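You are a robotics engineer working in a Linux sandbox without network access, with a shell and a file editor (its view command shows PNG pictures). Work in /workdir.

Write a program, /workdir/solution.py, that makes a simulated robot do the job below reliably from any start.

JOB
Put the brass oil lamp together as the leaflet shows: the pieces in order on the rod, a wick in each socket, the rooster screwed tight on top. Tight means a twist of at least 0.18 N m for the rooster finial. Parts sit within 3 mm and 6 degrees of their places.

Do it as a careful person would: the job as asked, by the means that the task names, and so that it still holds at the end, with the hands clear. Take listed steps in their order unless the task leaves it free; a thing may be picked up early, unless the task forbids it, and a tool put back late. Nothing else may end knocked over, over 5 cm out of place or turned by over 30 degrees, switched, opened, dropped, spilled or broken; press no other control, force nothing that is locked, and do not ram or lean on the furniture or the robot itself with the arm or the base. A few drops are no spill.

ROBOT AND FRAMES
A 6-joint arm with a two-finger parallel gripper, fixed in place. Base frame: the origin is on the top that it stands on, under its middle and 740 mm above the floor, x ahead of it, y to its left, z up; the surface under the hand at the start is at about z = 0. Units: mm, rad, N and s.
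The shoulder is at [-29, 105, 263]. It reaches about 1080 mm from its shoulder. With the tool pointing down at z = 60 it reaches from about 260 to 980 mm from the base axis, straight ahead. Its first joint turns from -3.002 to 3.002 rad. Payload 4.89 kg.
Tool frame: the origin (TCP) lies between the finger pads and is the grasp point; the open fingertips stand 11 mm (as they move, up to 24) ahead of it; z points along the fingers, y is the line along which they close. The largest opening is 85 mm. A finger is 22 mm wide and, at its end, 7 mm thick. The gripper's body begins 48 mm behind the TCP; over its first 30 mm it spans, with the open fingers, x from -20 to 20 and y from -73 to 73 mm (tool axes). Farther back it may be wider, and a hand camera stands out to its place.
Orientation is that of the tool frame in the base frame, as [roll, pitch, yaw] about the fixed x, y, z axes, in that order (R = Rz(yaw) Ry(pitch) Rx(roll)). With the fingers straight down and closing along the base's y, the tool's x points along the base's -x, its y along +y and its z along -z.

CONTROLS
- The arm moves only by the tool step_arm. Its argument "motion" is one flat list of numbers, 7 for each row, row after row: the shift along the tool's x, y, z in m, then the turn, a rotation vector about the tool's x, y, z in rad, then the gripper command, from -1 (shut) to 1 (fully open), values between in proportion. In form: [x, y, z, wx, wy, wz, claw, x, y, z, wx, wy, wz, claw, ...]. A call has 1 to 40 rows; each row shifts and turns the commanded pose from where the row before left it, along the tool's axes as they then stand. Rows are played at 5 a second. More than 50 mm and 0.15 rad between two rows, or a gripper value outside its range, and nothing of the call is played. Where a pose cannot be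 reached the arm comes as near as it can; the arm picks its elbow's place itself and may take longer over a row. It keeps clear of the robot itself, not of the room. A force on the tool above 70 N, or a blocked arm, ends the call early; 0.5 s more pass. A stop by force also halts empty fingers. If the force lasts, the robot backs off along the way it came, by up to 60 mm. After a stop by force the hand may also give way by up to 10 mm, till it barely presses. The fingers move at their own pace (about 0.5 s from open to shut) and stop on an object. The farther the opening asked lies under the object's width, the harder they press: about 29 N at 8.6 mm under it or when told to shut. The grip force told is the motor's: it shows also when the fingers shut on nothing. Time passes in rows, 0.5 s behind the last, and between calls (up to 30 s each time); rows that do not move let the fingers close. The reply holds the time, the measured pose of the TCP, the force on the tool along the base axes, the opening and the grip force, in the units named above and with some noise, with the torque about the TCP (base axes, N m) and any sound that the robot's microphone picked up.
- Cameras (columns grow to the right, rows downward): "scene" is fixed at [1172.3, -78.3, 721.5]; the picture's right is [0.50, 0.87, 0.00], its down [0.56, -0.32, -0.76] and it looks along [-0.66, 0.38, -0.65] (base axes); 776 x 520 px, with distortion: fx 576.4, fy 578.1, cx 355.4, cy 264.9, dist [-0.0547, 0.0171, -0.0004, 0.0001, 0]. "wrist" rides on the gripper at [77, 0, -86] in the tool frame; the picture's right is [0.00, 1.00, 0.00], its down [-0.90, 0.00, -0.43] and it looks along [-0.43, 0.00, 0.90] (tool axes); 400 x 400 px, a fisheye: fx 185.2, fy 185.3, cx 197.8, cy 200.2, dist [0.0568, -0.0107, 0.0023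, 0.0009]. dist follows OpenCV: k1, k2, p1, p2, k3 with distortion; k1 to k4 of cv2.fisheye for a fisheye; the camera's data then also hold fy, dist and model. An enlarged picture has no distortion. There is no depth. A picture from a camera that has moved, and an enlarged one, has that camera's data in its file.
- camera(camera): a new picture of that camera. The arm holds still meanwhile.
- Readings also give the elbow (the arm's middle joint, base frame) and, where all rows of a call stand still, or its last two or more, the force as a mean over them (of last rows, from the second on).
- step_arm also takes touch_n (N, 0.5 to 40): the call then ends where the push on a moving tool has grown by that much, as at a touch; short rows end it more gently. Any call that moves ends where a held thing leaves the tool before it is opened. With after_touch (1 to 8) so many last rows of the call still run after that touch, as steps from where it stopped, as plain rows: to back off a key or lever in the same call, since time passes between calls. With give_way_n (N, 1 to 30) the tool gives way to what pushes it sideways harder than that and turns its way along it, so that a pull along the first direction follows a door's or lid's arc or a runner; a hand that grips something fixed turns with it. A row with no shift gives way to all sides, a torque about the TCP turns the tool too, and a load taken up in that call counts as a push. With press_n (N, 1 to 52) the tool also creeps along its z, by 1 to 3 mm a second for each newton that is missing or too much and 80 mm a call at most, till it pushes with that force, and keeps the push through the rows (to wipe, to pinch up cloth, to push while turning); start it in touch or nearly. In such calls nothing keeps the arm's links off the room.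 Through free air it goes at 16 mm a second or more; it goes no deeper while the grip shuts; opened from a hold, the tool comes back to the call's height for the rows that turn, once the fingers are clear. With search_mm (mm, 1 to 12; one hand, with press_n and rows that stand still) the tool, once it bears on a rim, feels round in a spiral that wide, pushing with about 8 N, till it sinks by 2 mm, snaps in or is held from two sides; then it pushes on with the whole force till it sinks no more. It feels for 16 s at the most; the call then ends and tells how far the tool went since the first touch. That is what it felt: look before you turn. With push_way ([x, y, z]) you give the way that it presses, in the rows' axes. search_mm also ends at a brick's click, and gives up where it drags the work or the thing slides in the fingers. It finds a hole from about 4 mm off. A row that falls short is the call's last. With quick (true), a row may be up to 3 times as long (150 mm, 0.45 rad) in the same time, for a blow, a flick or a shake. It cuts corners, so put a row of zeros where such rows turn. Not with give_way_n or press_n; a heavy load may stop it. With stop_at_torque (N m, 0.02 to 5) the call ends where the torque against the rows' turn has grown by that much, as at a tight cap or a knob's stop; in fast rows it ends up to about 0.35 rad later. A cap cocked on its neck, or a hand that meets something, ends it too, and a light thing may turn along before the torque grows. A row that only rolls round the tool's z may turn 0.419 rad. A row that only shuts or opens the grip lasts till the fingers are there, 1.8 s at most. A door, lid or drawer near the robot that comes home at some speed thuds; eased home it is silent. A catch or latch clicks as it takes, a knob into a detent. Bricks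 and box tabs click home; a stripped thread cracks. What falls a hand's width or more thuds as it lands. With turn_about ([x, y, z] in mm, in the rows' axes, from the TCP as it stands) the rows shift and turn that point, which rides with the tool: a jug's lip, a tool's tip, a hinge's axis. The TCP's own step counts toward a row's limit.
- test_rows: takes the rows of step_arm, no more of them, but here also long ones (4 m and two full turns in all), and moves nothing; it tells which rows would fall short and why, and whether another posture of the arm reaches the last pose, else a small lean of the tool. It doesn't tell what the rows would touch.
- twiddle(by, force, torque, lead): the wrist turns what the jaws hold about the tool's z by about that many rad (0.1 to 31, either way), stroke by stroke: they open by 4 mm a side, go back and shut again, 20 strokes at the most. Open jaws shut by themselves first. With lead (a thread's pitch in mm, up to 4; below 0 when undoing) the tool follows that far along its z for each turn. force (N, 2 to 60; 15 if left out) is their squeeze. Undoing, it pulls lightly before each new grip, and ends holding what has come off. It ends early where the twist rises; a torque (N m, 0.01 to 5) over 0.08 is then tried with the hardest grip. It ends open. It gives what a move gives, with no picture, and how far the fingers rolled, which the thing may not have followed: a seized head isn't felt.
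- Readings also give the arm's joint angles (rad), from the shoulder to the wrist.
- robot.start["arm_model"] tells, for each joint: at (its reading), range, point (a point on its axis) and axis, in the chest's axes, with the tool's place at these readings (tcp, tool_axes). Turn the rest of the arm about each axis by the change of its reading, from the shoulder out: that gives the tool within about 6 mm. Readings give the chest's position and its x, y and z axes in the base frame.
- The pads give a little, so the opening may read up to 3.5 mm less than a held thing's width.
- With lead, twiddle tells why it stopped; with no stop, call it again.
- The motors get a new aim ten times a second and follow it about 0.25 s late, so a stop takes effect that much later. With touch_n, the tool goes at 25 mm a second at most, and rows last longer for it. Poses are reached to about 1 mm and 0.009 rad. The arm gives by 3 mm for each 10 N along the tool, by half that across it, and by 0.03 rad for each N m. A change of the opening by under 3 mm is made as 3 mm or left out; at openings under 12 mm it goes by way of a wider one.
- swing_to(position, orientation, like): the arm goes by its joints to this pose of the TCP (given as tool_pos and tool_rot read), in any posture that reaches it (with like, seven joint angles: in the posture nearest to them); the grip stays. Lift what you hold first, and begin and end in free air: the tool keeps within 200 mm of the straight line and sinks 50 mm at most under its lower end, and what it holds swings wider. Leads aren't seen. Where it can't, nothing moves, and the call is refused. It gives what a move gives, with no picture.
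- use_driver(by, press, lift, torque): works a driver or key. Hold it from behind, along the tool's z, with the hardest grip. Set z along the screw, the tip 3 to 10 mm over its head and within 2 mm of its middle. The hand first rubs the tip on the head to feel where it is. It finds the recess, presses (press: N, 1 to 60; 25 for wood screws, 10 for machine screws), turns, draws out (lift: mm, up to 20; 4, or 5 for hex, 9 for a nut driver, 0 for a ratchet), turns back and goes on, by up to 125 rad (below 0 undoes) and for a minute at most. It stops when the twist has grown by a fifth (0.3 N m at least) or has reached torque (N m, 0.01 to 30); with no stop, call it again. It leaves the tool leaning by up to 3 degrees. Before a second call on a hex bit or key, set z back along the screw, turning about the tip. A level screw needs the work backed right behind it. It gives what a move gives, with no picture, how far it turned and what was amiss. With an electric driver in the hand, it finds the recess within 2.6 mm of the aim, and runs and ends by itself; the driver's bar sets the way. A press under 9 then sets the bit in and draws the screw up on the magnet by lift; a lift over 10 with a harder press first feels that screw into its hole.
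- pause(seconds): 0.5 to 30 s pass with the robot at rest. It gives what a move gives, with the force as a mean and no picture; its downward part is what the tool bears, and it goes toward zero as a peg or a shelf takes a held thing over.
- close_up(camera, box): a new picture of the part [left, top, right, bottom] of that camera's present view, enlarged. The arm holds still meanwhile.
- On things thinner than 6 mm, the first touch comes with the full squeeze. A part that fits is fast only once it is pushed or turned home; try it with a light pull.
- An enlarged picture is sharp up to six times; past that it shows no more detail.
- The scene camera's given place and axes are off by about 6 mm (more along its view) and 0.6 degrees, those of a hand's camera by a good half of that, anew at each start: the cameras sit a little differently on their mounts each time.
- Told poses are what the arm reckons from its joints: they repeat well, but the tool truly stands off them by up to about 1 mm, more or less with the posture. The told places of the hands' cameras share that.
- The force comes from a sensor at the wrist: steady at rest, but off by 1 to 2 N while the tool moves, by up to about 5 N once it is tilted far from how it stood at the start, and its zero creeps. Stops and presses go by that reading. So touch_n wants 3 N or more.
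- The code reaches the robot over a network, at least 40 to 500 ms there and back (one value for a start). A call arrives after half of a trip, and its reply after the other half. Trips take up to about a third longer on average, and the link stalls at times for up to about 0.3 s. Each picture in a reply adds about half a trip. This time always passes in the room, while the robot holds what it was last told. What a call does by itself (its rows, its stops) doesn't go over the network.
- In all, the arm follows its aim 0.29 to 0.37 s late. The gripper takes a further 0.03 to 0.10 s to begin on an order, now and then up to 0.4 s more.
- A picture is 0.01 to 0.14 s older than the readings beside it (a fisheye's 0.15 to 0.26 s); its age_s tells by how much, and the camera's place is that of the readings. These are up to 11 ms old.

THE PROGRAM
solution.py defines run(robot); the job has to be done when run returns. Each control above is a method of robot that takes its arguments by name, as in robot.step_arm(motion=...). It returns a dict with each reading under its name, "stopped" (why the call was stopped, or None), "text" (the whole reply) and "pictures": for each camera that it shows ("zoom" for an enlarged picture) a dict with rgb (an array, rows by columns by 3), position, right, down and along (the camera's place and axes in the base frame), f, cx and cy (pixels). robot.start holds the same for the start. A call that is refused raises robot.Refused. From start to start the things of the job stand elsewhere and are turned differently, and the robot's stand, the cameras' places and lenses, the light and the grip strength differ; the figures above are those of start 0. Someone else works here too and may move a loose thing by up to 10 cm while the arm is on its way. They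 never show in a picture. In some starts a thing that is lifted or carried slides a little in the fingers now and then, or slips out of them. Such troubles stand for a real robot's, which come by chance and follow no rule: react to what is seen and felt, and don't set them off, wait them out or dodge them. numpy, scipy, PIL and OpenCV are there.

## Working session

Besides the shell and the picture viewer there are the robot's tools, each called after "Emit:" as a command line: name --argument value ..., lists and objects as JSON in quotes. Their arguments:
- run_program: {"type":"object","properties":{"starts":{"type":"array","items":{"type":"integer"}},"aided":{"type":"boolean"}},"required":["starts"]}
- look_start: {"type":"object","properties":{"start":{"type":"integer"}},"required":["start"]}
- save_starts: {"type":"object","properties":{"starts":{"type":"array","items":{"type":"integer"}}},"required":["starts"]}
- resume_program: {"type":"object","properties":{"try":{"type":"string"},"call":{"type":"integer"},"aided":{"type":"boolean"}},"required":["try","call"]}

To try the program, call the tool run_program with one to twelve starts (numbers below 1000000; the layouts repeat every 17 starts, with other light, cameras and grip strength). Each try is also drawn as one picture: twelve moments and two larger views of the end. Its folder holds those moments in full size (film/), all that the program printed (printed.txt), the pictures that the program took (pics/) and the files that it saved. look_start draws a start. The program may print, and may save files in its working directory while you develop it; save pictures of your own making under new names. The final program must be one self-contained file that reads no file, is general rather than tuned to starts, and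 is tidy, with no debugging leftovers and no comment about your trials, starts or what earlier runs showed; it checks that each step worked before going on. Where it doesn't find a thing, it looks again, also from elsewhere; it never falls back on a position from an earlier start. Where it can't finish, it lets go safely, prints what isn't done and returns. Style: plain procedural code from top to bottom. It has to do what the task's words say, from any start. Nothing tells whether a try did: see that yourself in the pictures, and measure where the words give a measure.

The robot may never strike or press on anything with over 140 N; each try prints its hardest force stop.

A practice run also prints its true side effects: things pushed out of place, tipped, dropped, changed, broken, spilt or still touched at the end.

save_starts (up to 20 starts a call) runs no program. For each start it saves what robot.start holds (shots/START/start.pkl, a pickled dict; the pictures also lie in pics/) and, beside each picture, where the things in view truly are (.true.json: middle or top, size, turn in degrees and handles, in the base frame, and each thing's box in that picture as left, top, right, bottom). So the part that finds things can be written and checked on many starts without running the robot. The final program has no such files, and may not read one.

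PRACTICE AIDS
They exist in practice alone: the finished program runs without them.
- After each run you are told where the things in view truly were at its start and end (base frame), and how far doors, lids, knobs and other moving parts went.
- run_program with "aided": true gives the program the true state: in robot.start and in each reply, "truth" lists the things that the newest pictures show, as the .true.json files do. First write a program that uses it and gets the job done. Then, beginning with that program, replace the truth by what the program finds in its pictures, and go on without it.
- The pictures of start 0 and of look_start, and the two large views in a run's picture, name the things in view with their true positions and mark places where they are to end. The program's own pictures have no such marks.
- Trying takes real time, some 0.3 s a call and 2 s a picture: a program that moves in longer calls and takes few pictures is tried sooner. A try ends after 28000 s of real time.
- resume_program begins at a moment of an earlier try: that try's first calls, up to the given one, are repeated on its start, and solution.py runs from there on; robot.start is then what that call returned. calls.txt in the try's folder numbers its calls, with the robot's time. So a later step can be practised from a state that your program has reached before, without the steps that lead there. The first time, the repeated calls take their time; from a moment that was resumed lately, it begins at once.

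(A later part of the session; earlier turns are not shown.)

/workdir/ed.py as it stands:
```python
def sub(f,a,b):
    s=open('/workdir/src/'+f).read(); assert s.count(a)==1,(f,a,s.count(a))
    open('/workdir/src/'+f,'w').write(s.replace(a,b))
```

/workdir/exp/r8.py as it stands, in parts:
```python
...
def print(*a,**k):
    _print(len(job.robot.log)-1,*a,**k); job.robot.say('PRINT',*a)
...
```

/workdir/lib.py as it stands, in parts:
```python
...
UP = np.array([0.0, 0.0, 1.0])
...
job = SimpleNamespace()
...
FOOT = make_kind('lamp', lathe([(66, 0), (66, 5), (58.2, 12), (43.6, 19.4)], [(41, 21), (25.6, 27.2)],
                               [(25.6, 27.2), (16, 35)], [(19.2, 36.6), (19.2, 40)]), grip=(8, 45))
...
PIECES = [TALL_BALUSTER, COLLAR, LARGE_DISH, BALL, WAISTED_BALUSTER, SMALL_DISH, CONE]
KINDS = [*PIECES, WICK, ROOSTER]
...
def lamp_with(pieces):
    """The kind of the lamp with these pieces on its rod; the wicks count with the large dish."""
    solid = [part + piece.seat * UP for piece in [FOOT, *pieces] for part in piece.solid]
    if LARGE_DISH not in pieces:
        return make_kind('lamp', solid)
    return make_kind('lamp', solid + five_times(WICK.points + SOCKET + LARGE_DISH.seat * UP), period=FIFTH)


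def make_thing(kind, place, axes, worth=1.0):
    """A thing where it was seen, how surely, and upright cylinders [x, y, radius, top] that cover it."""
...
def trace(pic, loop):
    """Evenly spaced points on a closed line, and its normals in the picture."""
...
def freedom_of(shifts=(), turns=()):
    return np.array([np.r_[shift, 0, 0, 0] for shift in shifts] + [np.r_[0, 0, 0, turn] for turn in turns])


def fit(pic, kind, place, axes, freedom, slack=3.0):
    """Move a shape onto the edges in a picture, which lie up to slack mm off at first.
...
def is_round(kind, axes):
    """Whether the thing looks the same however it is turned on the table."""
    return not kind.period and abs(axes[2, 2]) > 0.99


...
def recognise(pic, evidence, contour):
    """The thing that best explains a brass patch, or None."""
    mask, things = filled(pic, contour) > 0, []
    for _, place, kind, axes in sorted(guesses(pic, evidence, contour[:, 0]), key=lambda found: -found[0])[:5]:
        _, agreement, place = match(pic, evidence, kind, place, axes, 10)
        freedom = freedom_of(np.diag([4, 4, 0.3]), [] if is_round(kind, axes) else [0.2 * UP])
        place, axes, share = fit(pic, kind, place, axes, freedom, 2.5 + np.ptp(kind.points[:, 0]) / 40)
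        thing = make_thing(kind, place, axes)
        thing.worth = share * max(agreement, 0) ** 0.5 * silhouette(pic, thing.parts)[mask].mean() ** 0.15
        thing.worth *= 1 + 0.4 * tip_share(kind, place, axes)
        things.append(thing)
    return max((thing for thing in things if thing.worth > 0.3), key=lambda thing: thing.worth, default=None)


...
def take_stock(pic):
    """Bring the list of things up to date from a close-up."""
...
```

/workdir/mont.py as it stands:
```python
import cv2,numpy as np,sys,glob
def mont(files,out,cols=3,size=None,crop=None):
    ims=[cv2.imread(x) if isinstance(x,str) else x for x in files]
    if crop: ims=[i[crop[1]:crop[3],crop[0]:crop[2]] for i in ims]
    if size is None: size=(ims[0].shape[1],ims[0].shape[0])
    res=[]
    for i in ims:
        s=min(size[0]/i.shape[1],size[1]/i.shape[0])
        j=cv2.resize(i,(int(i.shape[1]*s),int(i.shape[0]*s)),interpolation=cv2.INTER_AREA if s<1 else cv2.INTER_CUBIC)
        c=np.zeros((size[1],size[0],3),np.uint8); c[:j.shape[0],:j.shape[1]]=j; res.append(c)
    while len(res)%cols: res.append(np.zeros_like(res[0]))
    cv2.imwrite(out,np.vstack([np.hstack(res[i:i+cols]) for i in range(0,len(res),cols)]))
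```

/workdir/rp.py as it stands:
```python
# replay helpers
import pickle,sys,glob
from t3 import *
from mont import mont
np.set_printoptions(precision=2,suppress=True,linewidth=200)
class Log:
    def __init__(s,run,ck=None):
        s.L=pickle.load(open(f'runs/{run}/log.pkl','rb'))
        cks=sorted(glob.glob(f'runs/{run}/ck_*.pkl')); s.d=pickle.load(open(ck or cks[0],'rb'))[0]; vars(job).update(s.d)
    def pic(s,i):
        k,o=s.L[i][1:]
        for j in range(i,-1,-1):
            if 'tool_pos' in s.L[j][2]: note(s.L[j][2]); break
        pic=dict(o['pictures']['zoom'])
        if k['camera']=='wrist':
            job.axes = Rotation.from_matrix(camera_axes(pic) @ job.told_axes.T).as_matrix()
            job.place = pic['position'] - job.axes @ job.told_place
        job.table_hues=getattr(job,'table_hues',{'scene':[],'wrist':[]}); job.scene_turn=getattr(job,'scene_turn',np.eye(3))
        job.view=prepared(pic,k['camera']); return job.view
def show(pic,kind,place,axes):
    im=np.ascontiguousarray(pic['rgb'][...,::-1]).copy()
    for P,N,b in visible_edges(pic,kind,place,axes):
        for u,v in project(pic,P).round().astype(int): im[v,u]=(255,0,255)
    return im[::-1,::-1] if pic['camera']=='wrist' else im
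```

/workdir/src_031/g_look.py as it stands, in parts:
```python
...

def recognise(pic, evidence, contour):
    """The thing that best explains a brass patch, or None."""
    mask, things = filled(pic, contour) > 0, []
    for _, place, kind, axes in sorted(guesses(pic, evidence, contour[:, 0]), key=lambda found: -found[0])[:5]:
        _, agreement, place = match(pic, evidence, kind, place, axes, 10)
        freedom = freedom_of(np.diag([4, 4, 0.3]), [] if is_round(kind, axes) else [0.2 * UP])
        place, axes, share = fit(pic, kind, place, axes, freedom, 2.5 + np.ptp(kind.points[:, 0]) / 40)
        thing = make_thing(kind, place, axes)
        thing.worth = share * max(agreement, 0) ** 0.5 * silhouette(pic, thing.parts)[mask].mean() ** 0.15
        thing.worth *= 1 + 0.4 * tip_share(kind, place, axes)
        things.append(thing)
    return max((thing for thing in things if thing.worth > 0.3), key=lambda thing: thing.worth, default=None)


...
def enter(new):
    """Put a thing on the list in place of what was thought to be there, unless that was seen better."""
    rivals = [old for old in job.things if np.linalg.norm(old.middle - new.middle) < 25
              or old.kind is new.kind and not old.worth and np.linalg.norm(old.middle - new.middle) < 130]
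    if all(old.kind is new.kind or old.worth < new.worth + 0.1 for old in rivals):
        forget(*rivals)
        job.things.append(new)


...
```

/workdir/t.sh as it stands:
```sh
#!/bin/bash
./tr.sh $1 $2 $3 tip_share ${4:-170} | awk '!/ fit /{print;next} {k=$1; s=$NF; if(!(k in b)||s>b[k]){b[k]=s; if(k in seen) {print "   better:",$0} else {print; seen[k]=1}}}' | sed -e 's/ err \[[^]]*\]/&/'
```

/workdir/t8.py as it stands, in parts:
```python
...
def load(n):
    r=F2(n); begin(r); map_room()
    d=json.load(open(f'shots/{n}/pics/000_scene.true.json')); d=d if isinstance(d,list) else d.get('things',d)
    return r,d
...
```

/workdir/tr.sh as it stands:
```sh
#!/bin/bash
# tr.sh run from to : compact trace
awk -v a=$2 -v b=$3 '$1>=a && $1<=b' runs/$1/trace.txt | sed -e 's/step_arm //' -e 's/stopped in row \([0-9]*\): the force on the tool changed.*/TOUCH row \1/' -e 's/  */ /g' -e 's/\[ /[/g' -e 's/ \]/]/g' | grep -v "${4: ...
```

View /workdir/v/a.png

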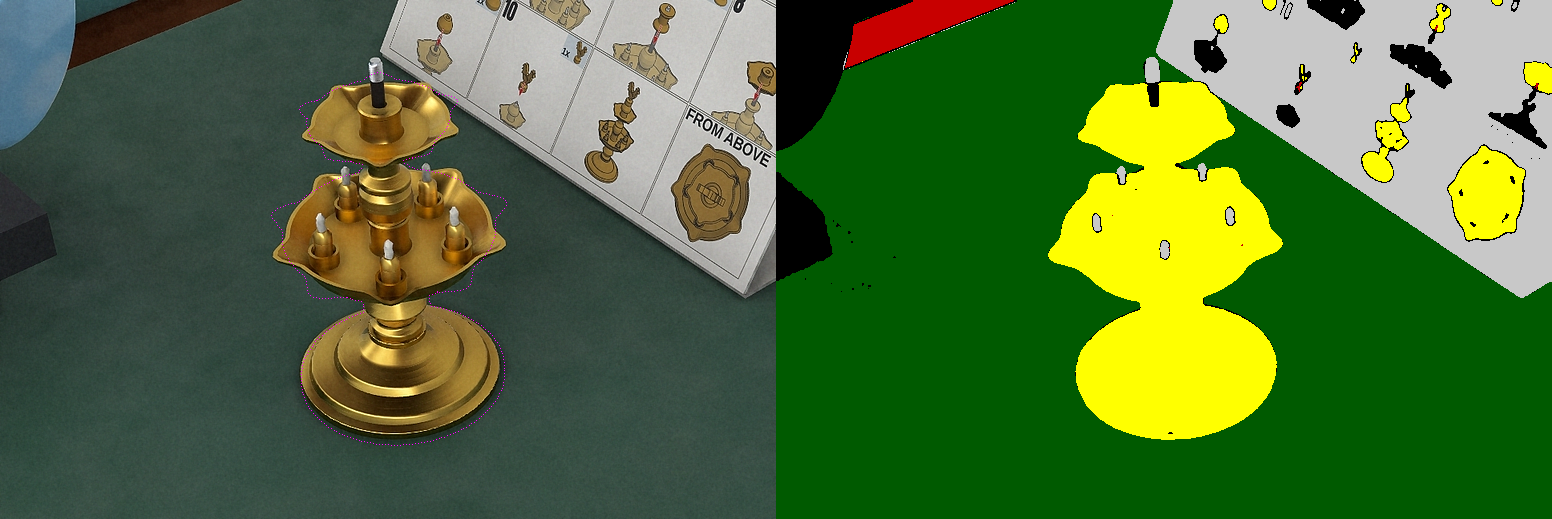

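```bash
cd /workdir && cat > t15.py <<'E'
# replay the recognition on the logged close-ups; compare with the truth
from rp import *
import lib,collections,sys,os
NAMES={'lamp':'oil lamp foot','tall baluster':'tall baluster','flat collar':'flat lamp collar','large dish':'large oil dish','ball bead':'ball bead','waisted baluster':'waisted baluster','small dish':'small oil dish','cone bead':'cone bead','wick':'lamp wick','rooster':'rooster finial'}
res=collections.defaultdict(list); wrong=[]
for run in sorted(glob.glob('runs/03[12]_*'))[int(sys.argv[1])::2]:
    name=run[5:]; cks=sorted(glob.glob(run+'/ck_*.pkl'))
    calls=sorted({int(l.split()[0]) for l in open(run+'/trace.txt') if ' rec ' in l})
    L=Log(name,cks[1]); last=None
    for i in calls[::2]:
        ck=max([c for c in cks[1:] if int(c[-8:-4])<=i],default=cks[1])
        if ck!=last:
            vars(job).update(pickle.load(open(ck,'rb'))[0]); last=ck
            K={k.name:k for k in KINDS}; job.loose_kinds=[K[k.name] for k in job.loose_kinds]; n=len(KINDS)-len(job.loose_kinds); job.lamp_kind=lamp_with(PIECES[:n]) if n else FOOT
        job.things=[]; job.held=None
        p=L.pic(i); take_stock(p); T=L.L[i][2].get('truth',[])
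        for t in job.things:
            d=min([np.linalg.norm(np.array(u['centre'][:2])-t.middle[:2]) for u in T if u['name']==NAMES[t.kind.name]],default=999)
            if d<35: res[p['camera'],t.kind.name].append(t.worth)
            else: wrong.append((name,i,t.kind.name,round(t.worth,2),round(d)))
for k in sorted(res): v=np.sort(res[k]); print(k,len(v),v[:4].round(2),np.median(v).round(2))
print(wrong)
E
(python3 t15.py 0 > v/o0.txt & python3 t15.py 1 > v/o1.txt; wait); cat v/o0.txt v/o1.txt
python3 - <<'E'
from ed import sub
sub('g_look.py','''        freedom = freedom_of(np.diag([4, 4, 0.3]), [] if is_round(kind, axes) else [0.2 * UP])
        place, axes, share = fit(pic, kind, place, axes, freedom, 2.5 + np.ptp(kind.points[:, 0]) / 40)
        thing = make_thing(kind, place, axes)
''','''        sight = place - pic['position']
        freedom = freedom_of([*np.diag([4, 4, 0.3]), 0.01 * sight], [] if is_round(kind, axes) else [0.2 * UP])
        fitted, axes, share = fit(pic, kind, place, axes, freedom, 2.5 + np.ptp(kind.points[:, 0]) / 40)
        thing = make_thing(kind, fitted + sight * (place - fitted)[2] / sight[2], axes)
''')
E
./build.sh; (python3 t15.py 0 > v/n0.txt & python3 t15.py 1 > v/n1.txt; wait); echo NEW; cat v/n0.txt v/n1.txt
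```

```text
('scene', 'ball bead') 11 [0.58 0.61 0.72 0.73] 0.78
('scene', 'cone bead') 17 [0.58 0.69 0.72 0.78] 0.81
('scene', 'flat collar') 12 [0.39 0.42 0.43 0.56] 0.66
('scene', 'lamp') 35 [0.35 0.36 0.36 0.36] 0.4
('scene', 'large dish') 16 [0.48 0.49 0.55 0.55] 0.57
('scene', 'rooster') 32 [0.35 0.35 0.36 0.4 ] 0.45
('scene', 'small dish') 14 [0.56 0.56 0.62 0.63] 0.9
('scene', 'tall baluster') 15 [0.59 0.62 0.62 0.63] 0.67
('scene', 'waisted baluster') 18 [0.45 0.46 0.66 0.67] 0.78
('scene', 'wick') 98 [0.55 0.56 0.6  0.6 ] 0.91
('wrist', 'ball bead') 15 [0.61 0.67 0.73 0.74] 0.8
('wrist', 'cone bead') 17 [0.76 0.81 0.81 0.81] 0.86
('wrist', 'flat collar') 4 [0.63 0.66 0.71 0.85] 0.68
('wrist', 'lamp') 6 [0.73 0.77 0.84 0.91] 0.87
('wrist', 'large dish') 8 [0.69 0.74 0.76 0.76] 0.79
('wrist', 'rooster') 16 [0.56 0.58 0.6  0.6 ] 0.64
('wrist', 'small dish') 11 [0.56 0.7  0.78 0.83] 0.87
('wrist', 'tall baluster') 8 [0.71 0.73 0.76 0.77] 0.79
('wrist', 'waisted baluster') 17 [0.61 0.68 0.69 0.7 ] 0.86
('wrist', 'wick') 58 [0.38 0.58 0.6  0.64] 0.82
[]
('scene', 'ball bead') 11 [0.63 0.63 0.69 0.73] 0.83
('scene', 'cone bead') 20 [0.58 0.6  0.61 0.63] 0.89
('scene', 'flat collar') 8 [0.42 0.48 0.49 0.52] 0.53
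('scene', 'lamp') 14 [0.49 0.53 0.56 0.62] 0.71
('scene', 'large dish') 12 [0.44 0.5  0.54 0.59] 0.63
('scene', 'rooster') 17 [0.41 0.42 0.52 0.54] 0.62
('scene', 'small dish') 13 [0.42 0.42 0.6  0.75] 0.91
('scene', 'tall baluster') 11 [0.56 0.58 0.59 0.66] 0.74
('scene', 'waisted baluster') 14 [0.49 0.55 0.61 0.7 ] 0.84
('scene', 'wick') 71 [0.49 0.61 0.62 0.63] 0.91
('wrist', 'ball bead') 10 [0.67 0.72 0.73 0.75] 0.78
('wrist', 'cone bead') 17 [0.77 0.79 0.8  0.82] 0.86
('wrist', 'flat collar') 4 [0.52 0.78 0.79 0.84] 0.78
('wrist', 'lamp') 11 [0.84 0.85 0.9  0.91] 0.91
('wrist', 'large dish') 7 [0.79 0.82 0.82 0.84] 0.84
('wrist', 'rooster') 22 [0.54 0.55 0.56 0.57] 0.68
('wrist', 'small dish') 14 [0.71 0.74 0.81 0.85] 0.87
('wrist', 'tall baluster') 6 [0.74 0.75 0.76 0.77] 0.76
('wrist', 'waisted baluster') 16 [0.8  0.82 0.83 0.84] 0.87
('wrist', 'wick') 59 [0.31 0.58 0.61 0.62] 0.81
[]
1793 solution.py
NEW
('scene', 'ball bead') 11 [0.82 0.82 0.82 0.83] 0.86
('scene', 'cone bead') 17 [0.8  0.8  0.8  0.81] 0.87
('scene', 'flat collar') 12 [0.82 0.82 0.83 0.84] 0.87
('scene', 'lamp') 35 [0.54 0.55 0.55 0.55] 0.8
('scene', 'large dish') 16 [0.57 0.57 0.58 0.58] 0.69
('scene', 'rooster') 32 [0.56 0.58 0.61 0.62] 0.66
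('scene', 'small dish') 14 [0.79 0.81 0.87 0.88] 0.93
('scene', 'tall baluster') 14 [0.74 0.75 0.76 0.76] 0.8
('scene', 'waisted baluster') 18 [0.77 0.77 0.82 0.83] 0.86
('scene', 'wick') 98 [0.59 0.59 0.62 0.62] 0.93
('wrist', 'ball bead') 14 [0.66 0.7  0.72 0.75] 0.83
('wrist', 'cone bead') 17 [0.76 0.79 0.81 0.82] 0.86
('wrist', 'flat collar') 4 [0.66 0.67 0.7  0.89] 0.68
('wrist', 'lamp') 6 [0.86 0.87 0.91 0.94] 0.92
('wrist', 'large dish') 8 [0.67 0.76 0.77 0.77] 0.79
('wrist', 'rooster') 17 [0.52 0.59 0.59 0.62] 0.65
('wrist', 'small dish') 11 [0.69 0.74 0.78 0.85] 0.88
('wrist', 'tall baluster') 8 [0.74 0.74 0.77 0.81] 0.81
('wrist', 'waisted baluster') 17 [0.62 0.7  0.7  0.7 ] 0.85
('wrist', 'wick') 58 [0.31 0.58 0.6  0.66] 0.81
[('032_start1031', 254, 'waisted baluster', np.float64(0.93), 445)]
('scene', 'ball bead') 11 [0.74 0.82 0.83 0.84] 0.85
('scene', 'cone bead') 20 [0.81 0.81 0.82 0.82] 0.89
('scene', 'flat collar') 8 [0.83 0.85 0.85 0.85] 0.85
('scene', 'lamp') 14 [0.75 0.76 0.79 0.79] 0.91
('scene', 'large dish') 12 [0.5  0.5  0.53 0.56] 0.62
('scene', 'rooster') 18 [0.56 0.56 0.58 0.59] 0.65
('scene', 'small dish') 13 [0.85 0.89 0.91 0.91] 0.92
('scene', 'tall baluster') 11 [0.73 0.74 0.75 0.76] 0.79
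('scene', 'waisted baluster') 14 [0.6  0.85 0.85 0.86] 0.88
('scene', 'wick') 71 [0.46 0.63 0.63 0.68] 0.93
('wrist', 'ball bead') 10 [0.67 0.73 0.78 0.78] 0.79
('wrist', 'cone bead') 17 [0.79 0.79 0.81 0.82] 0.85
('wrist', 'flat collar') 4 [0.52 0.79 0.8  0.8 ] 0.8
('wrist', 'lamp') 11 [0.89 0.91 0.91 0.91] 0.92
('wrist', 'large dish') 7 [0.81 0.82 0.82 0.83] 0.83
('wrist', 'rooster') 22 [0.56 0.56 0.58 0.6 ] 0.68
('wrist', 'small dish') 14 [0.69 0.72 0.81 0.82] 0.88
('wrist', 'tall baluster') 6 [0.8  0.81 0.83 0.84] 0.83
('wrist', 'waisted baluster') 16 [0.8  0.83 0.84 0.84] 0.87
('wrist', 'wick') 59 [0.3  0.61 0.62 0.62] 0.8
[]
```

```bash
cd /workdir && ./t.sh 032_start1031 250 256; python3 - <<'E'
from rp import *
run='032_start1031'
ck=max(c for c in glob.glob(f'runs/{run}/ck_*.pkl') if int(c[-8:-4])<=254)
L=Log(run,ck)
K={k.name:k for k in KINDS}; job.loose_kinds=[K[k.name] for k in job.loose_kinds]; n=len(KINDS)-len(job.loose_kinds); job.lamp_kind=lamp_with(PIECES[:n]); job.things=[]; job.held=None
p=L.pic(254); take_stock(p)
print([(t.kind.name,t.middle.round(),t.worth) for t in job.things]); print([(u['name'],u['centre']) for u in L.L[254][2]['truth']])
mont([show(p,t.kind,t.place,t.axes) for t in job.things],'v/a.png',len(job.things))
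E
```

```text
250 grip<let_go t 482.4 n 2 [361.7 247.8 143.4] err [-0. 0.9 0.] F [-0.7 0.5 -0.] T [-0.03 -0.06 -0.02] w 23.6 
251 send<move_by t 484.5 n 6 [374. 237.7 185.3] err [12.3 -9.2 41.9] F [-0.8 0.6 -0.3] T [-0.09 -0.03 0.] w 23.6 
252 CHECKPOINT mount ball bead
253 send<travel t 492.5 n 26 [313.7 388.6 148.3] err [-60.6 151.5 -37.2] F [-0.3 -1.4 -1.5] T [0.04 0.01 -0.01] w 49.6 
254 rec wrist ball bead [311.5 384.4 13.] 0.73
255 send<travel t 496.0 n 3 [313.1 389.1 148.3] err [0.5 2. -0.1] F [0.1 -1.5 -1.] T [0.07 -0.01 -0.01] w 49.6 
256 send<grasp t 500.6 n 5 [313.6 389.5 62.8] err [0.8 1.4 -85.6] F [-0.1 -1.1 -1.2] T [0.05 -0.06 0.02] w 49.6 
[('waisted baluster', array([311., 384.,  16.]), np.float64(0.9302738444998517))]
[('oil lamp foot', [327.0, 273.0, 119.0]), ('tall baluster', [327.0, 273.0, 64.0]), ('flat lamp collar', [327.0, 273.0, 95.0]), ('large oil dish', [331.0, 271.0, 115.0]), ('ball bead', [311.0, 383.0, 13.0]), ('waisted baluster', [727.0, 542.0, 16.0]), ('small oil dish', [858.0, 308.0, 12.0]), ('cone bead', [569.0, 303.0, 10.0]), ('lamp wick', [361.0, 248.0, 123.0]), ('lamp wick', [313.0, 233.0, 123.0]), ('lamp wick', [313.0, 314.0, 123.0]), ('lamp wick', [283.0, 274.0, 123.0]), ('lamp wick', [361.0, 299.0, 123.0]), ('rooster finial', [483.0, 141.0, 10.0]), ('lamp leaflet', [213.0, 595.0, 133.0]), ('wick rack', [700.0, 420.0, 7.0])]
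```

View /workdir/v/a.png

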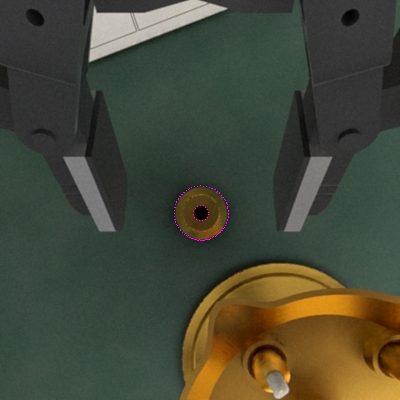

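```bash
cd /workdir && python3 - <<'E'
from ed import sub
sub('g_look.py','''def recognise(pic, evidence, contour):
    """The thing that best explains a brass patch, or None."""
''','''def is_expected(thing):
    return any(old.kind is thing.kind and np.linalg.norm(old.middle - thing.middle) < 20 for old in job.things)


def recognise(pic, evidence, contour):
    """The thing that best explains a brass patch, or None.

    Some pieces look alike from straight above, so the hand camera leans to what was seen there before.
    """
''')
sub('g_look.py','''    return max((thing for thing in things if thing.worth > 0.3), key=lambda thing: thing.worth, default=None)
''','''    lean = 0.3 if pic['camera'] == 'wrist' else 0.0
    return max((thing for thing in things if thing.worth > 0.3),
               key=lambda thing: thing.worth + lean * is_expected(thing), default=None)
''')
sub('g_look.py','''    if all(old.kind is new.kind or old.worth < new.worth + 0.1 for old in rivals):''','''    if all(old.kind is new.kind or old.worth < new.worth + 0.2 for old in rivals):''')
E
./build.sh; python3 - <<'E'
import os; os.chdir('/workdir')
from rp import *
run='032_start1031'
ck=max(c for c in glob.glob(f'runs/{run}/ck_*.pkl') if int(c[-8:-4])<=254)
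L=Log(run,ck)
K={k.name:k for k in KINDS}; job.loose_kinds=[K[k.name] for k in job.loose_kinds]; n=len(KINDS)-len(job.loose_kinds); K['lamp']=job.lamp_kind=lamp_with(PIECES[:n]); job.held=None
job.things=[make_thing(K[t.kind.name],t.place,t.axes,t.worth) for t in job.things]
p=L.pic(254); take_stock(p)
print([(t.kind.name,t.middle.round(),t.worth) for t in job.things])
E
./build.sh exp/dev.py exp/r6.py
```

```text
1802 solution.py
[('rooster', array([465., 147.,  13.]), np.float64(0.38327497601544425)), ('small dish', array([854., 308.,  12.]), np.float64(0.6760348037036906)), ('waisted baluster', array([726., 543.,  16.]), np.float64(0.8854742943552393)), ('cone bead', array([566., 302.,   9.]), np.float64(0.8724717211119736)), ('lamp', array([326., 274.,  86.]), 1.0), ('ball bead', array([311., 384.,  13.]), np.float64(0.9164595421378423))]
1859 solution.py
```

Emit:
run_program --starts '[1022,1025,1026,1028,1029,1031,1034,1035,1036,1037,1040,1044]' --aided true

```text
start 1022: the program ran to its end; ended at 1099 s after 472 calls; force stops 0; side effects: none; picture: runs/033_start1022/film.png
truly, at the start (base frame, mm): oil lamp foot middle [460.0, 349.0, 119.0], turned -17.0 degrees; tall baluster middle [563.0, 102.0, 24.0], turned 107.0 degrees; flat lamp collar middle [615.0, 553.0, 7.0], turned 21.0 degrees; large oil dish middle [247.0, 332.0, 14.0], turned 6.0 degrees; ball bead middle [363.0, 79.0, 13.0], turned -50.0 degrees; waisted baluster middle [686.0, 538.0, 16.0], turned 175.0 degrees; small oil dish middle [920.0, 457.0, 12.0], turned 152.0 degrees; cone bead middle [375.0, 150.0, 10.0], turned -72.0 degrees; lamp wick middle [532.0, 514.0, 18.0], turned 144.0 degrees; lamp wick middle [510.0, 156.0, 18.0], turned -160.0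 degrees; lamp wick middle [748.0, 318.0, 18.0], turned 165.0 degrees; lamp wick middle [655.0, 482.0, 18.0], turned 31.0 degrees; lamp wick middle [613.0, 107.0, 18.0], turned -63.0 degrees; rooster finial middle [498.0, 215.0, 10.0], turned 74.0 degrees; wick rack middle [750.0, 420.0, 7.0], turned 0.0 degrees; lamp leaflet middle [255.0, 598.0, 133.0], turned 2.0 degrees
truly, at the end (base frame, mm): oil lamp foot middle [460.0, 349.0, 119.0], turned -17.0 degrees; tall baluster middle [460.0, 349.0, 64.0], turned 143.0 degrees; large oil dish middle [455.0, 348.0, 114.0], turned -74.0 degrees; ball bead middle [460.0, 349.0, 141.0], turned -92.0 degrees; waisted baluster middle [460.0, 349.0, 170.0], turned 63.0 degrees; small oil dish middle [462.0, 352.0, 197.0], turned 142.0 degrees; cone bead middle [460.0, 349.0, 219.0], turned -64.0 degrees; lamp wick middle [486.0, 384.0, 123.0], turned -156.0 degrees; lamp wick middle [436.0, 385.0, 123.0], turned -116.0 degrees; lamp wick middle [501.0, 335.0, 123.0], turned -68.0 degrees; lamp wick middle [459.0, 307.0, 123.0], turned 37.0 degrees; lamp wick middle [419.0, 338.0, 123.0], turned -57.0 degrees; rooster finial middle [459.0, 351.0, 261.0], turned -62.0 degrees
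472 The lamp is assembled and the rooster is tight.

start 1025: the program ran to its end; ended at 1042 s after 469 calls; force stops 0; side effects: none; picture: runs/033_start1025/film.png
truly, at the start (base frame, mm): oil lamp foot middle [258.0, -525.0, 119.0], turned -74.0 degrees; tall baluster middle [231.0, -394.0, 24.0], turned -108.0 degrees; flat lamp collar middle [108.0, -677.0, 7.0], turned -4.0 degrees; large oil dish middle [368.0, -166.0, 14.0], turned 116.0 degrees; ball bead middle [143.0, -299.0, 13.0], turned 17.0 degrees; waisted baluster middle [496.0, -536.0, 16.0], turned -57.0 degrees; small oil dish middle [195.0, -797.0, 12.0], turned 158.0 degrees; cone bead middle [133.0, -361.0, 10.0], turned 154.0 degrees; lamp wick middle [594.0, -708.0, 18.0], turned -71.0 degrees; lamp wick middle [484.0, -700.0, 18.0], turned -23.0 degrees; lamp wick middle [292.0, -691.0, 18.0], turned -166.0 degrees; lamp wick middle [493.0, -818.0, 18.0], turned 10.0 degrees; lamp wick middle [389.0, -899.0, 18.0], turned 164.0 degrees; rooster finial middle [45.0, -577.0, 10.0], turned 2.0 degrees
truly, at the end (base frame, mm): oil lamp foot middle [258.0, -525.0, 119.0], turned -75.0 degrees; tall baluster middle [258.0, -526.0, 64.0], turned -68.0 degrees; large oil dish middle [257.0, -531.0, 114.0], turned -8.0 degrees; ball bead middle [258.0, -526.0, 141.0], turned 178.0 degrees; waisted baluster middle [258.0, -526.0, 170.0], turned -57.0 degrees; small oil dish middle [261.0, -527.0, 197.0], turned 65.0 degrees; cone bead middle [258.0, -526.0, 219.0], turned -128.0 degrees; lamp wick middle [238.0, -488.0, 123.0], turned -54.0 degrees; lamp wick middle [216.0, -532.0, 123.0], turned -24.0 degrees; lamp wick middle [296.0, -545.0, 123.0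], turned -51.0 degrees; lamp wick middle [288.0, -495.0, 123.0], turned -113.0 degrees; lamp wick middle [251.0, -568.0, 123.0], turned -65.0 degrees; rooster finial middle [257.0, -526.0, 261.0], turned 9.0 degrees; lamp leaflet middle [588.0, -190.0, 133.0], turned -90.0 degrees
469 The lamp is assembled and the rooster is tight.

start 1026: the program ran to its end; ended at 1151 s after 524 calls; force stops 0; side effects: none; picture: runs/033_start1026/film.png
truly, at the start (base frame, mm): oil lamp foot middle [163.0, 554.0, 119.0], turned -33.0 degrees; tall baluster middle [172.0, 385.0, 24.0], turned -82.0 degrees; flat lamp collar middle [314.0, 746.0, 7.0], turned -117.0 degrees; large oil dish middle [-1.0, 363.0, 14.0], turned 39.0 degrees; ball bead middle [241.0, 449.0, 13.0], turned -151.0 degrees; waisted baluster middle [336.0, 662.0, 16.0], turned 35.0 degrees; small oil dish middle [85.0, 887.0, 12.0], turned -44.0 degrees; cone bead middle [368.0, 501.0, 10.0], turned -130.0 degrees; lamp wick middle [266.0, 511.0, 18.0], turned 160.0 degrees; lamp wick middle [118.0, 658.0, 18.0], turned 61.0 degrees; lamp wick middle [-11.0, 532.0, 18.0], turned -79.0 degrees; lamp wick middle [53.0, 650.0, 18.0], turned 156.0 degrees; lamp wick middle [320.0, 905.0, 18.0], turned -165.0 degrees; rooster finial middle [538.0, 724.0, 10.0], turned -79.0 degrees
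truly, at the end (base frame, mm): oil lamp foot middle [163.0, 554.0, 119.0], turned -33.0 degrees; tall baluster middle [163.0, 554.0, 64.0], turned -33.0 degrees; large oil dish middle [160.0, 550.0, 114.0], turned -37.0 degrees; ball bead middle [163.0, 553.0, 141.0], turned -169.0 degrees; waisted baluster middle [163.0, 553.0, 170.0], turned 34.0 degrees; small oil dish middle [165.0, 551.0, 197.0], turned 35.0 degrees; cone bead middle [163.0, 553.0, 219.0], turned -111.0 degrees; lamp wick middle [164.0, 597.0, 123.0], turned -70.0 degrees; lamp wick middle [204.0, 567.0, 123.0], turned -23.0 degrees; lamp wick middle [122.0, 568.0, 123.0], turned 153.0 degrees; lamp wick middle [137.0, 520.0, 123.0], turned -111.0 degrees; lamp wick middle [188.0, 519.0, 123.0], turned -120.0 degrees; rooster finial middle [165.0, 553.0, 261.0], turned 160.0 degrees
257 Trouble: the ball bead has slipped out of the fingers.
419 Trouble: the arm did not get where it was sent (None).
524 The lamp is assembled and the rooster is tight.

start 1028: the program ran to its end; ended at 1095 s after 519 calls; force stops 0; side effects: none; picture: runs/033_start1028/film.png
truly, at the start (base frame, mm): oil lamp foot middle [295.0, -544.0, 119.0], turned -168.0 degrees; tall baluster middle [23.0, -329.0, 24.0], turned 29.0 degrees; flat lamp collar middle [82.0, -739.0, 7.0], turned -110.0 degrees; large oil dish middle [243.0, -202.0, 14.0], turned 156.0 degrees; ball bead middle [50.0, -628.0, 13.0], turned -53.0 degrees; waisted baluster middle [98.0, -560.0, 16.0], turned -146.0 degrees; small oil dish middle [242.0, -925.0, 12.0], turned -102.0 degrees; cone bead middle [240.0, -365.0, 10.0], turned -98.0 degrees; lamp wick middle [167.0, -583.0, 18.0], turned 63.0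 degrees; lamp wick middle [143.0, -405.0, 18.0], turned -176.0 degrees; lamp wick middle [244.0, -734.0, 18.0], turned -49.0 degrees; lamp wick middle [213.0, -679.0, 18.0], turned -145.0 degrees; lamp wick middle [257.0, -689.0, 18.0], turned -155.0 degrees; rooster finial middle [456.0, -715.0, 10.0], turned 22.0 degrees
truly, at the end (base frame, mm): oil lamp foot middle [295.0, -544.0, 119.0], turned -169.0 degrees; tall baluster middle [294.0, -544.0, 64.0], turned 138.0 degrees; large oil dish middle [292.0, -538.0, 114.0], turned -152.0 degrees; ball bead middle [294.0, -544.0, 141.0], turned -23.0 degrees; waisted baluster middle [294.0, -544.0, 170.0], turned -95.0 degrees; small oil dish middle [293.0, -541.0, 197.0], turned -152.0 degrees; cone bead middle [294.0, -544.0, 219.0], turned -98.0 degrees; lamp wick middle [288.0, -585.0, 123.0], turned 86.0 degrees; lamp wick middle [252.0, -550.0, 123.0], turned -19.0 degrees; lamp wick middle [325.0, -513.0, 123.0], turned -104.0 degrees; lamp wick middle [333.0, -562.0, 123.0], turned 29.0 degrees; lamp wick middle [275.0, -505.0, 123.0], turned 141.0 degrees; rooster finial middle [296.0, -543.0, 261.0], turned -165.0 degrees; lamp leaflet middle [499.0, -384.0, 133.0], turned -91.0 degrees
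334 Trouble: the small dish is not between the open fingers.
519 The lamp is assembled and the rooster is tight.

start 1029: the program ran to its end; ended at 1047 s after 497 calls; force stops 0; side effects: none; picture: runs/033_start1029/film.png
truly, at the start (base frame, mm): oil lamp foot middle [522.0, 368.0, 119.0], turned -168.0 degrees; tall baluster middle [460.0, 176.0, 24.0], turned 72.0 degrees; flat lamp collar middle [693.0, 322.0, 7.0], turned -56.0 degrees; large oil dish middle [256.0, 279.0, 14.0], turned 69.0 degrees; ball bead middle [293.0, 431.0, 13.0], turned 2.0 degrees; waisted baluster middle [701.0, -11.0, 16.0], turned 108.0 degrees; small oil dish middle [832.0, 289.0, 12.0], turned -116.0 degrees; cone bead middle [418.0, 94.0, 10.0], turned 27.0 degrees; lamp wick middle [605.0, 185.0, 18.0], turned 83.0 degrees; lamp wick middle [640.0, 448.0, 18.0], turned -160.0 degrees; lamp wick middle [551.0, 240.0, 18.0], turned -105.0 degrees; lamp wick middle [631.0, 501.0, 18.0], turned 123.0 degrees; lamp wick middle [781.0, 474.0, 18.0], turned 145.0 degrees; rooster finial middle [615.0, 98.0, 10.0], turned 60.0 degrees; lamp leaflet middle [278.0, 590.0, 133.0], turned 0.0 degrees
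truly, at the end (base frame, mm): oil lamp foot middle [522.0, 367.0, 119.0], turned -168.0 degrees; tall baluster middle [522.0, 367.0, 64.0], turned 17.0 degrees; large oil dish middle [519.0, 362.0, 114.0], turned -34.0 degrees; ball bead middle [521.0, 366.0, 141.0], turned -68.0 degrees; waisted baluster middle [522.0, 367.0, 170.0], turned 150.0 degrees; small oil dish middle [518.0, 367.0, 197.0], turned -106.0 degrees; cone bead middle [521.0, 367.0, 219.0], turned 62.0 degrees; lamp wick middle [562.0, 381.0, 123.0], turned -163.0 degrees; lamp wick middle [520.0, 409.0, 123.0], turned -38.0 degrees; lamp wick middle [497.0, 331.0, 123.0], turned -139.0 degrees; lamp wick middle [548.0, 332.0, 123.0], turned 102.0 degrees; rooster finial middle [522.0, 366.0, 261.0], turned 117.0 degrees
71 Trouble: the flat collar is not between the open fingers.
497 The lamp is assembled and the rooster is tight.

start 1031: the program ran to its end; ended at 1195 s after 552 calls; force stops 0; side effects: none; picture: runs/033_start1031/film.png
truly, at the start (base frame, mm): oil lamp foot middle [344.0, 181.0, 119.0], turned -172.0 degrees; tall baluster middle [415.0, 336.0, 24.0], turned 116.0 degrees; flat lamp collar middle [796.0, 126.0, 7.0], turned -65.0 degrees; large oil dish middle [170.0, 371.0, 14.0], turned -54.0 degrees; ball bead middle [311.0, 383.0, 13.0], turned -46.0 degrees; waisted baluster middle [727.0, 542.0, 16.0], turned 147.0 degrees; small oil dish middle [858.0, 308.0, 12.0], turned 92.0 degrees; cone bead middle [569.0, 303.0, 10.0], turned -71.0 degrees; lamp wick middle [706.0, 368.0, 18.0], turned 10.0 degrees; lamp wick middle [726.0, 478.0, 18.0], turned 101.0 degrees; lamp wick middle [639.0, 67.0, 18.0], turned -82.0 degrees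; lamp wick middle [681.0, 276.0, 18.0], turned -151.0 degrees; lamp wick middle [605.0, 256.0, 18.0], turned 175.0 degrees; rooster finial middle [483.0, 141.0, 10.0], turned 75.0 degrees
truly, at the end (base frame, mm): oil lamp foot middle [371.0, 209.0, 119.0], turned -170.0 degrees; tall baluster middle [372.0, 209.0, 64.0], turned -148.0 degrees; large oil dish middle [366.0, 209.0, 114.0], turned -81.0 degrees; ball bead middle [371.0, 209.0, 141.0], turned 73.0 degrees; waisted baluster middle [372.0, 209.0, 170.0], turned -152.0 degrees; small oil dish middle [370.0, 212.0, 197.0], turned -153.0 degrees; cone bead middle [371.0, 209.0, 219.0], turned -64.0 degrees; lamp wick middle [352.0, 247.0, 123.0], turned 35.0 degrees; lamp wick middle [402.0, 240.0, 123.0], turned -126.0 degrees; lamp wick middle [365.0, 167.0, 123.0], turned -12.0 degrees; lamp wick middle [410.0, 190.0, 123.0], turned -18.0 degrees; lamp wick middle [329.0, 203.0, 123.0], turned -145.0 degrees; rooster finial middle [371.0, 208.0, 261.0], turned 61.0 degrees
372 Trouble: the cone bead has slipped out of the fingers.
552 The lamp is assembled and the rooster is tight.

start 1034: the program ran to its end; ended at 1147 s after 570 calls; force stops 0; side effects: none; picture: runs/033_start1034/film.png
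truly, at the start (base frame, mm): oil lamp foot middle [298.0, -536.0, 119.0], turned 178.0 degrees; tall baluster middle [226.0, -372.0, 24.0], turned 161.0 degrees; flat lamp collar middle [28.0, -625.0, 7.0], turned -127.0 degrees; large oil dish middle [401.0, -272.0, 14.0], turned 90.0 degrees; ball bead middle [244.0, -309.0, 13.0], turned 85.0 degrees; waisted baluster middle [399.0, -404.0, 16.0], turned 113.0 degrees; small oil dish middle [599.0, -700.0, 12.0], turned 164.0 degrees; cone bead middle [228.0, -101.0, 10.0], turned -107.0 degrees; lamp wick middle [345.0, -423.0, 18.0], turned 121.0 degrees; lamp wick middle [321.0, -686.0, 18.0], turned -145.0 degrees; lamp wick middle [544.0, -609.0, 18.0], turned -40.0 degrees; lamp wick middle [481.0, -616.0, 18.0], turned 142.0 degrees; lamp wick middle [181.0, -625.0, 18.0], turned -88.0 degrees; rooster finial middle [432.0, -544.0, 10.0], turned -126.0 degrees
truly, at the end (base frame, mm): oil lamp foot middle [299.0, -536.0, 119.0], turned 178.0 degrees; tall baluster middle [299.0, -537.0, 64.0], turned -116.0 degrees; large oil dish middle [305.0, -536.0, 114.0], turned 97.0 degrees; ball bead middle [299.0, -536.0, 141.0], turned 166.0 degrees; waisted baluster middle [299.0, -536.0, 170.0], turned 132.0 degrees; small oil dish middle [300.0, -540.0, 197.0], turned 25.0 degrees; cone bead middle [299.0, -536.0, 219.0], turned -139.0 degrees; lamp wick middle [342.0, -531.0, 123.0], turned 90.0 degrees; lamp wick middle [308.0, -494.0, 123.0], turned 69.0 degrees; lamp wick middle [268.0, -565.0, 123.0], turned 105.0 degrees; lamp wick middle [317.0, -576.0, 123.0], turned 69.0 degrees; lamp wick middle [262.0, -515.0, 123.0], turned 176.0 degrees; rooster finial middle [300.0, -536.0, 261.0],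 turned -166.0 degrees; lamp leaflet middle [603.0, -217.0, 133.0], turned -88.0 degrees
35 Trouble: the tall baluster is not between the open fingers.
462 Trouble: the rooster has shifted between the fingers.
570 The lamp is assembled and the rooster is tight.

start 1035: the program ran to its end; ended at 968 s after 481 calls; force stops 0; side effects: none; picture: runs/033_start1035/film.png
truly, at the start (base frame, mm): oil lamp foot middle [311.0, -459.0, 119.0], turned 91.0 degrees; tall baluster middle [97.0, -395.0, 24.0], turned -8.0 degrees; flat lamp collar middle [246.0, -609.0, 7.0], turned -168.0 degrees; large oil dish middle [337.0, -179.0, 14.0], turned 109.0 degrees; ball bead middle [178.0, -412.0, 13.0], turned -52.0 degrees; waisted baluster middle [443.0, -476.0, 16.0], turned -101.0 degrees; small oil dish middle [279.0, -800.0, 12.0], turned -136.0 degrees; cone bead middle [149.0, -630.0, 10.0], turned -19.0 degrees; lamp wick middle [477.0, -416.0, 18.0], turned 149.0 degrees; lamp wick middle [105.0, -694.0, 18.0], turned 92.0 degrees; lamp wick middle [363.0, -361.0, 18.0], turned 135.0 degrees; lamp wick middle [595.0, -581.0, 18.0], turned 74.0 degrees; lamp wick middle [366.0, -709.0, 18.0], turned -149.0 degrees; rooster finial middle [41.0, -673.0, 10.0], turned -81.0 degrees; lamp leaflet middle [542.0, -174.0, 133.0], turned -89.0 degrees
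truly, at the end (base frame, mm): oil lamp foot middle [311.0, -460.0, 119.0], turned 91.0 degrees; tall baluster middle [311.0, -460.0, 64.0], turned 88.0 degrees; large oil dish middle [311.0, -465.0, 114.0], turned 2.0 degrees; ball bead middle [311.0, -460.0, 141.0], turned 150.0 degrees; waisted baluster middle [311.0, -459.0, 170.0], turned 50.0 degrees; small oil dish middle [309.0, -457.0, 197.0], turned -142.0 degrees; cone bead middle [311.0, -459.0, 219.0], turned 6.0 degrees; lamp wick middle [313.0, -503.0, 123.0], turned 163.0 degrees; lamp wick middle [285.0, -426.0, 123.0], turned -111.0 degrees; lamp wick middle [352.0, -472.0, 123.0], turned 51.0 degrees; lamp wick middle [271.0, -475.0, 123.0], turned 44.0 degrees; lamp wick middle [335.0, -425.0, 123.0], turned -91.0 degrees; rooster finial middle [312.0, -459.0, 261.0], turned -161.0 degrees; lamp leaflet middle [542.0, -174.0, 133.0], turned -89.0 degrees
481 The lamp is assembled and the rooster is tight.

start 1036: the program ran to its end; ended at 1230 s after 515 calls; force stops 0; side effects: none; picture: runs/033_start1036/film.png
truly, at the start (base frame, mm): oil lamp foot middle [230.0, 580.0, 119.0], turned 46.0 degrees; tall baluster middle [367.0, 461.0, 24.0], turned -143.0 degrees; flat lamp collar middle [467.0, 452.0, 7.0], turned -169.0 degrees; large oil dish middle [16.0, 379.0, 14.0], turned 25.0 degrees; ball bead middle [301.0, 342.0, 13.0], turned -28.0 degrees; waisted baluster middle [112.0, 527.0, 16.0], turned -75.0 degrees; small oil dish middle [255.0, 922.0, 12.0], turned 140.0 degrees; cone bead middle [178.0, 301.0, 10.0], turned 31.0 degrees; lamp wick middle [60.0, 599.0, 18.0], turned 139.0 degrees; lamp wick middle [42.0, 660.0, 18.0], turned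 46.0 degrees; lamp wick middle [212.0, 463.0, 18.0], turned 33.0 degrees; lamp wick middle [329.0, 618.0, 18.0], turned -159.0 degrees; lamp wick middle [541.0, 739.0, 18.0], turned -142.0 degrees; rooster finial middle [363.0, 766.0, 10.0], turned 176.0 degrees; lamp leaflet middle [-258.0, 496.0, 133.0], turned 39.0 degrees
truly, at the end (base frame, mm): oil lamp foot middle [231.0, 578.0, 119.0], turned 45.0 degrees; tall baluster middle [231.0, 578.0, 64.0], turned -102.0 degrees; large oil dish middle [236.0, 576.0, 114.0], turned 63.0 degrees; ball bead middle [231.0, 578.0, 141.0], turned -7.0 degrees; waisted baluster middle [231.0, 578.0, 170.0], turned -65.0 degrees; small oil dish middle [234.0, 576.0, 197.0], turned 62.0 degrees; cone bead middle [231.0, 578.0, 219.0], turned 30.0 degrees; lamp wick middle [211.0, 616.0, 123.0], turned -4.0 degrees; lamp wick middle [189.0, 572.0, 123.0], turned -54.0 degrees; lamp wick middle [261.0, 609.0, 123.0], turned 176.0 degrees; lamp wick middle [270.0, 558.0, 123.0], turned 160.0 degrees; lamp wick middle [225.0, 535.0, 123.0], turned -122.0 degrees; rooster finial middle [229.0, 579.0, 261.0], turned -25.0 degrees
76 Trouble: the flat collar has slipped out of the fingers.
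515 The lamp is assembled and the rooster is tight.

start 1037: the program ran to its end; ended at 972 s after 475 calls; force stops 0; side effects: none; picture: runs/033_start1037/film.png
truly, at the start (base frame, mm): oil lamp foot middle [500.0, 315.0, 119.0], turned 0.0 degrees; tall baluster middle [328.0, 290.0, 24.0], turned -16.0 degrees; flat lamp collar middle [457.0, 438.0, 7.0], turned 156.0 degrees; large oil dish middle [243.0, 412.0, 14.0], turned 85.0 degrees; ball bead middle [330.0, 58.0, 13.0], turned -45.0 degrees; waisted baluster middle [319.0, 147.0, 16.0], turned 93.0 degrees; small oil dish middle [856.0, 321.0, 12.0], turned -18.0 degrees; cone bead middle [215.0, 234.0, 10.0], turned 146.0 degrees; lamp wick middle [618.0, 202.0, 18.0], turned 31.0 degrees; lamp wick middle [721.0, 227.0, 18.0], turned 145.0 degrees; lamp wick middle [520.0, 166.0, 18.0], turned -19.0 degrees; lamp wick middle [547.0, 201.0, 18.0], turned 159.0 degrees; lamp wick middle [654.0, 311.0, 18.0], turned -144.0 degrees; rooster finial middle [561.0, 569.0, 10.0], turned 91.0 degrees; lamp leaflet middle [230.0, 604.0, 133.0], turned 0.0 degrees
truly, at the end (base frame, mm): oil lamp foot middle [500.0, 315.0, 119.0], turned 0.0 degrees; tall baluster middle [500.0, 315.0, 64.0], turned -96.0 degrees; large oil dish middle [501.0, 309.0, 114.0], turned 15.0 degrees; ball bead middle [499.0, 314.0, 141.0], turned -76.0 degrees; waisted baluster middle [499.0, 314.0, 170.0], turned 21.0 degrees; small oil dish middle [500.0, 311.0, 197.0], turned 15.0 degrees; cone bead middle [499.0, 315.0, 219.0], turned -18.0 degrees; lamp wick middle [467.0, 342.0, 123.0], turned -88.0 degrees; lamp wick middle [464.0, 291.0, 123.0], turned 158.0 degrees; lamp wick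 middle [510.0, 274.0, 123.0], turned 16.0 degrees; lamp wick middle [542.0, 312.0, 123.0], turned -102.0 degrees; lamp wick middle [515.0, 354.0, 123.0], turned -44.0 degrees; rooster finial middle [499.0, 316.0, 261.0], turned -63.0 degrees
386 Trouble: the arm did not get where it was sent (None).
475 The lamp is assembled and the rooster is tight.

start 1040: the program ran to its end; ended at 1003 s after 502 calls; force stops 0; side effects: none; picture: runs/033_start1040/film.png
truly, at the start (base frame, mm): oil lamp foot middle [420.0, 108.0, 119.0], turned 177.0 degrees; tall baluster middle [352.0, 425.0, 24.0], turned 13.0 degrees; flat lamp collar middle [461.0, 266.0, 7.0], turned 23.0 degrees; large oil dish middle [218.0, 385.0, 14.0], turned 5.0 degrees; ball bead middle [260.0, 199.0, 13.0], turned 67.0 degrees; waisted baluster middle [584.0, 271.0, 16.0], turned -149.0 degrees; small oil dish middle [638.0, 167.0, 12.0], turned 175.0 degrees; cone bead middle [187.0, 215.0, 10.0], turned 4.0 degrees; lamp wick middle [673.0, 346.0, 18.0], turned 22.0 degrees; lamp wick middle [450.0, 445.0, 18.0], turned 0.0 degrees; lamp wick middle [838.0, 260.0, 18.0], turned -2.0 degrees; lamp wick middle [613.0, 366.0, 18.0], turned -176.0 degrees; lamp wick middle [760.0, 600.0, 18.0], turned 160.0 degrees; rooster finial middle [378.0, 281.0, 10.0], turned 71.0 degrees; lamp leaflet middle [246.0, 592.0, 133.0], turned 5.0 degrees
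truly, at the end (base frame, mm): oil lamp foot middle [419.0, 108.0, 119.0], turned 176.0 degrees; tall baluster middle [419.0, 108.0, 64.0], turned 22.0 degrees; large oil dish middle [417.0, 103.0, 114.0], turned -31.0 degrees; ball bead middle [420.0, 107.0, 141.0], turned 63.0 degrees; waisted baluster middle [420.0, 108.0, 170.0], turned -31.0 degrees; small oil dish middle [419.0, 111.0, 197.0], turned -173.0 degrees; cone bead middle [419.0, 108.0, 219.0], turned -27.0 degrees; lamp wick middle [416.0, 150.0, 123.0], turned -151.0 degrees; lamp wick middle [378.0, 117.0, 123.0], turned -119.0 degrees; lamp wick middle [397.0, 71.0, 123.0], turned 37.0 degrees; lamp wick middle [458.0, 124.0, 123.0], turned 118.0 degrees; lamp wick middle [447.0, 75.0, 123.0], turned -108.0 degrees; rooster finial middle [420.0, 109.0, 261.0], turned -91.0 degrees
502 The lamp is assembled and the rooster is tight.

start 1044: the program ran to its end; ended at 1128 s after 503 calls; force stops 0; side effects: none; picture: runs/033_start1044/film.png
truly, at the start (base frame, mm): oil lamp foot middle [568.0, 282.0, 119.0], turned 165.0 degrees; tall baluster middle [668.0, 74.0, 24.0], turned -153.0 degrees; flat lamp collar middle [449.0, 105.0, 7.0], turned -67.0 degrees; large oil dish middle [238.0, 269.0, 14.0], turned 152.0 degrees; ball bead middle [388.0, -5.0, 13.0], turned 141.0 degrees; waisted baluster middle [791.0, 203.0, 16.0], turned -72.0 degrees; small oil dish middle [932.0, 346.0, 12.0], turned -123.0 degrees; cone bead middle [450.0, 307.0, 10.0], turned -97.0 degrees; lamp wick middle [671.0, 128.0, 18.0], turned 155.0 degrees; lamp wick middle [916.0, 258.0, 18.0], turned -4.0 degrees; lamp wick middle [520.0, 89.0, 18.0], turned 173.0 degrees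; lamp wick middle [701.0, 155.0, 18.0], turned -89.0 degrees; lamp wick middle [823.0, 142.0, 18.0], turned 88.0 degrees; rooster finial middle [560.0, 473.0, 10.0], turned -138.0 degrees; lamp leaflet middle [274.0, 525.0, 133.0], turned 3.0 degrees
truly, at the end (base frame, mm): oil lamp foot middle [594.0, 255.0, 119.0], turned 164.0 degrees; tall baluster middle [594.0, 255.0, 64.0], turned 156.0 degrees; large oil dish middle [598.0, 252.0, 114.0], turned 45.0 degrees; ball bead middle [594.0, 255.0, 141.0], turned -109.0 degrees; waisted baluster middle [594.0, 255.0, 170.0], turned -83.0 degrees; small oil dish middle [593.0, 259.0, 197.0], turned -170.0 degrees; cone bead middle [594.0, 255.0, 219.0], turned -86.0 degrees; lamp wick middle [588.0, 298.0, 123.0], turned 33.0 degrees; lamp wick middle [624.0, 225.0, 123.0], turned 61.0 degrees; lamp wick middle [633.0, 275.0, 123.0], turned 10.0 degrees; lamp wick middle [575.0, 217.0, 123.0], turned -149.0 degrees; rooster finial middle [594.0, 256.0, 261.0], turned -72.0 degrees; lamp leaflet middle [274.0, 525.0, 133.0], turned 3.0 degrees
503 The lamp is assembled and the rooster is tight.
```

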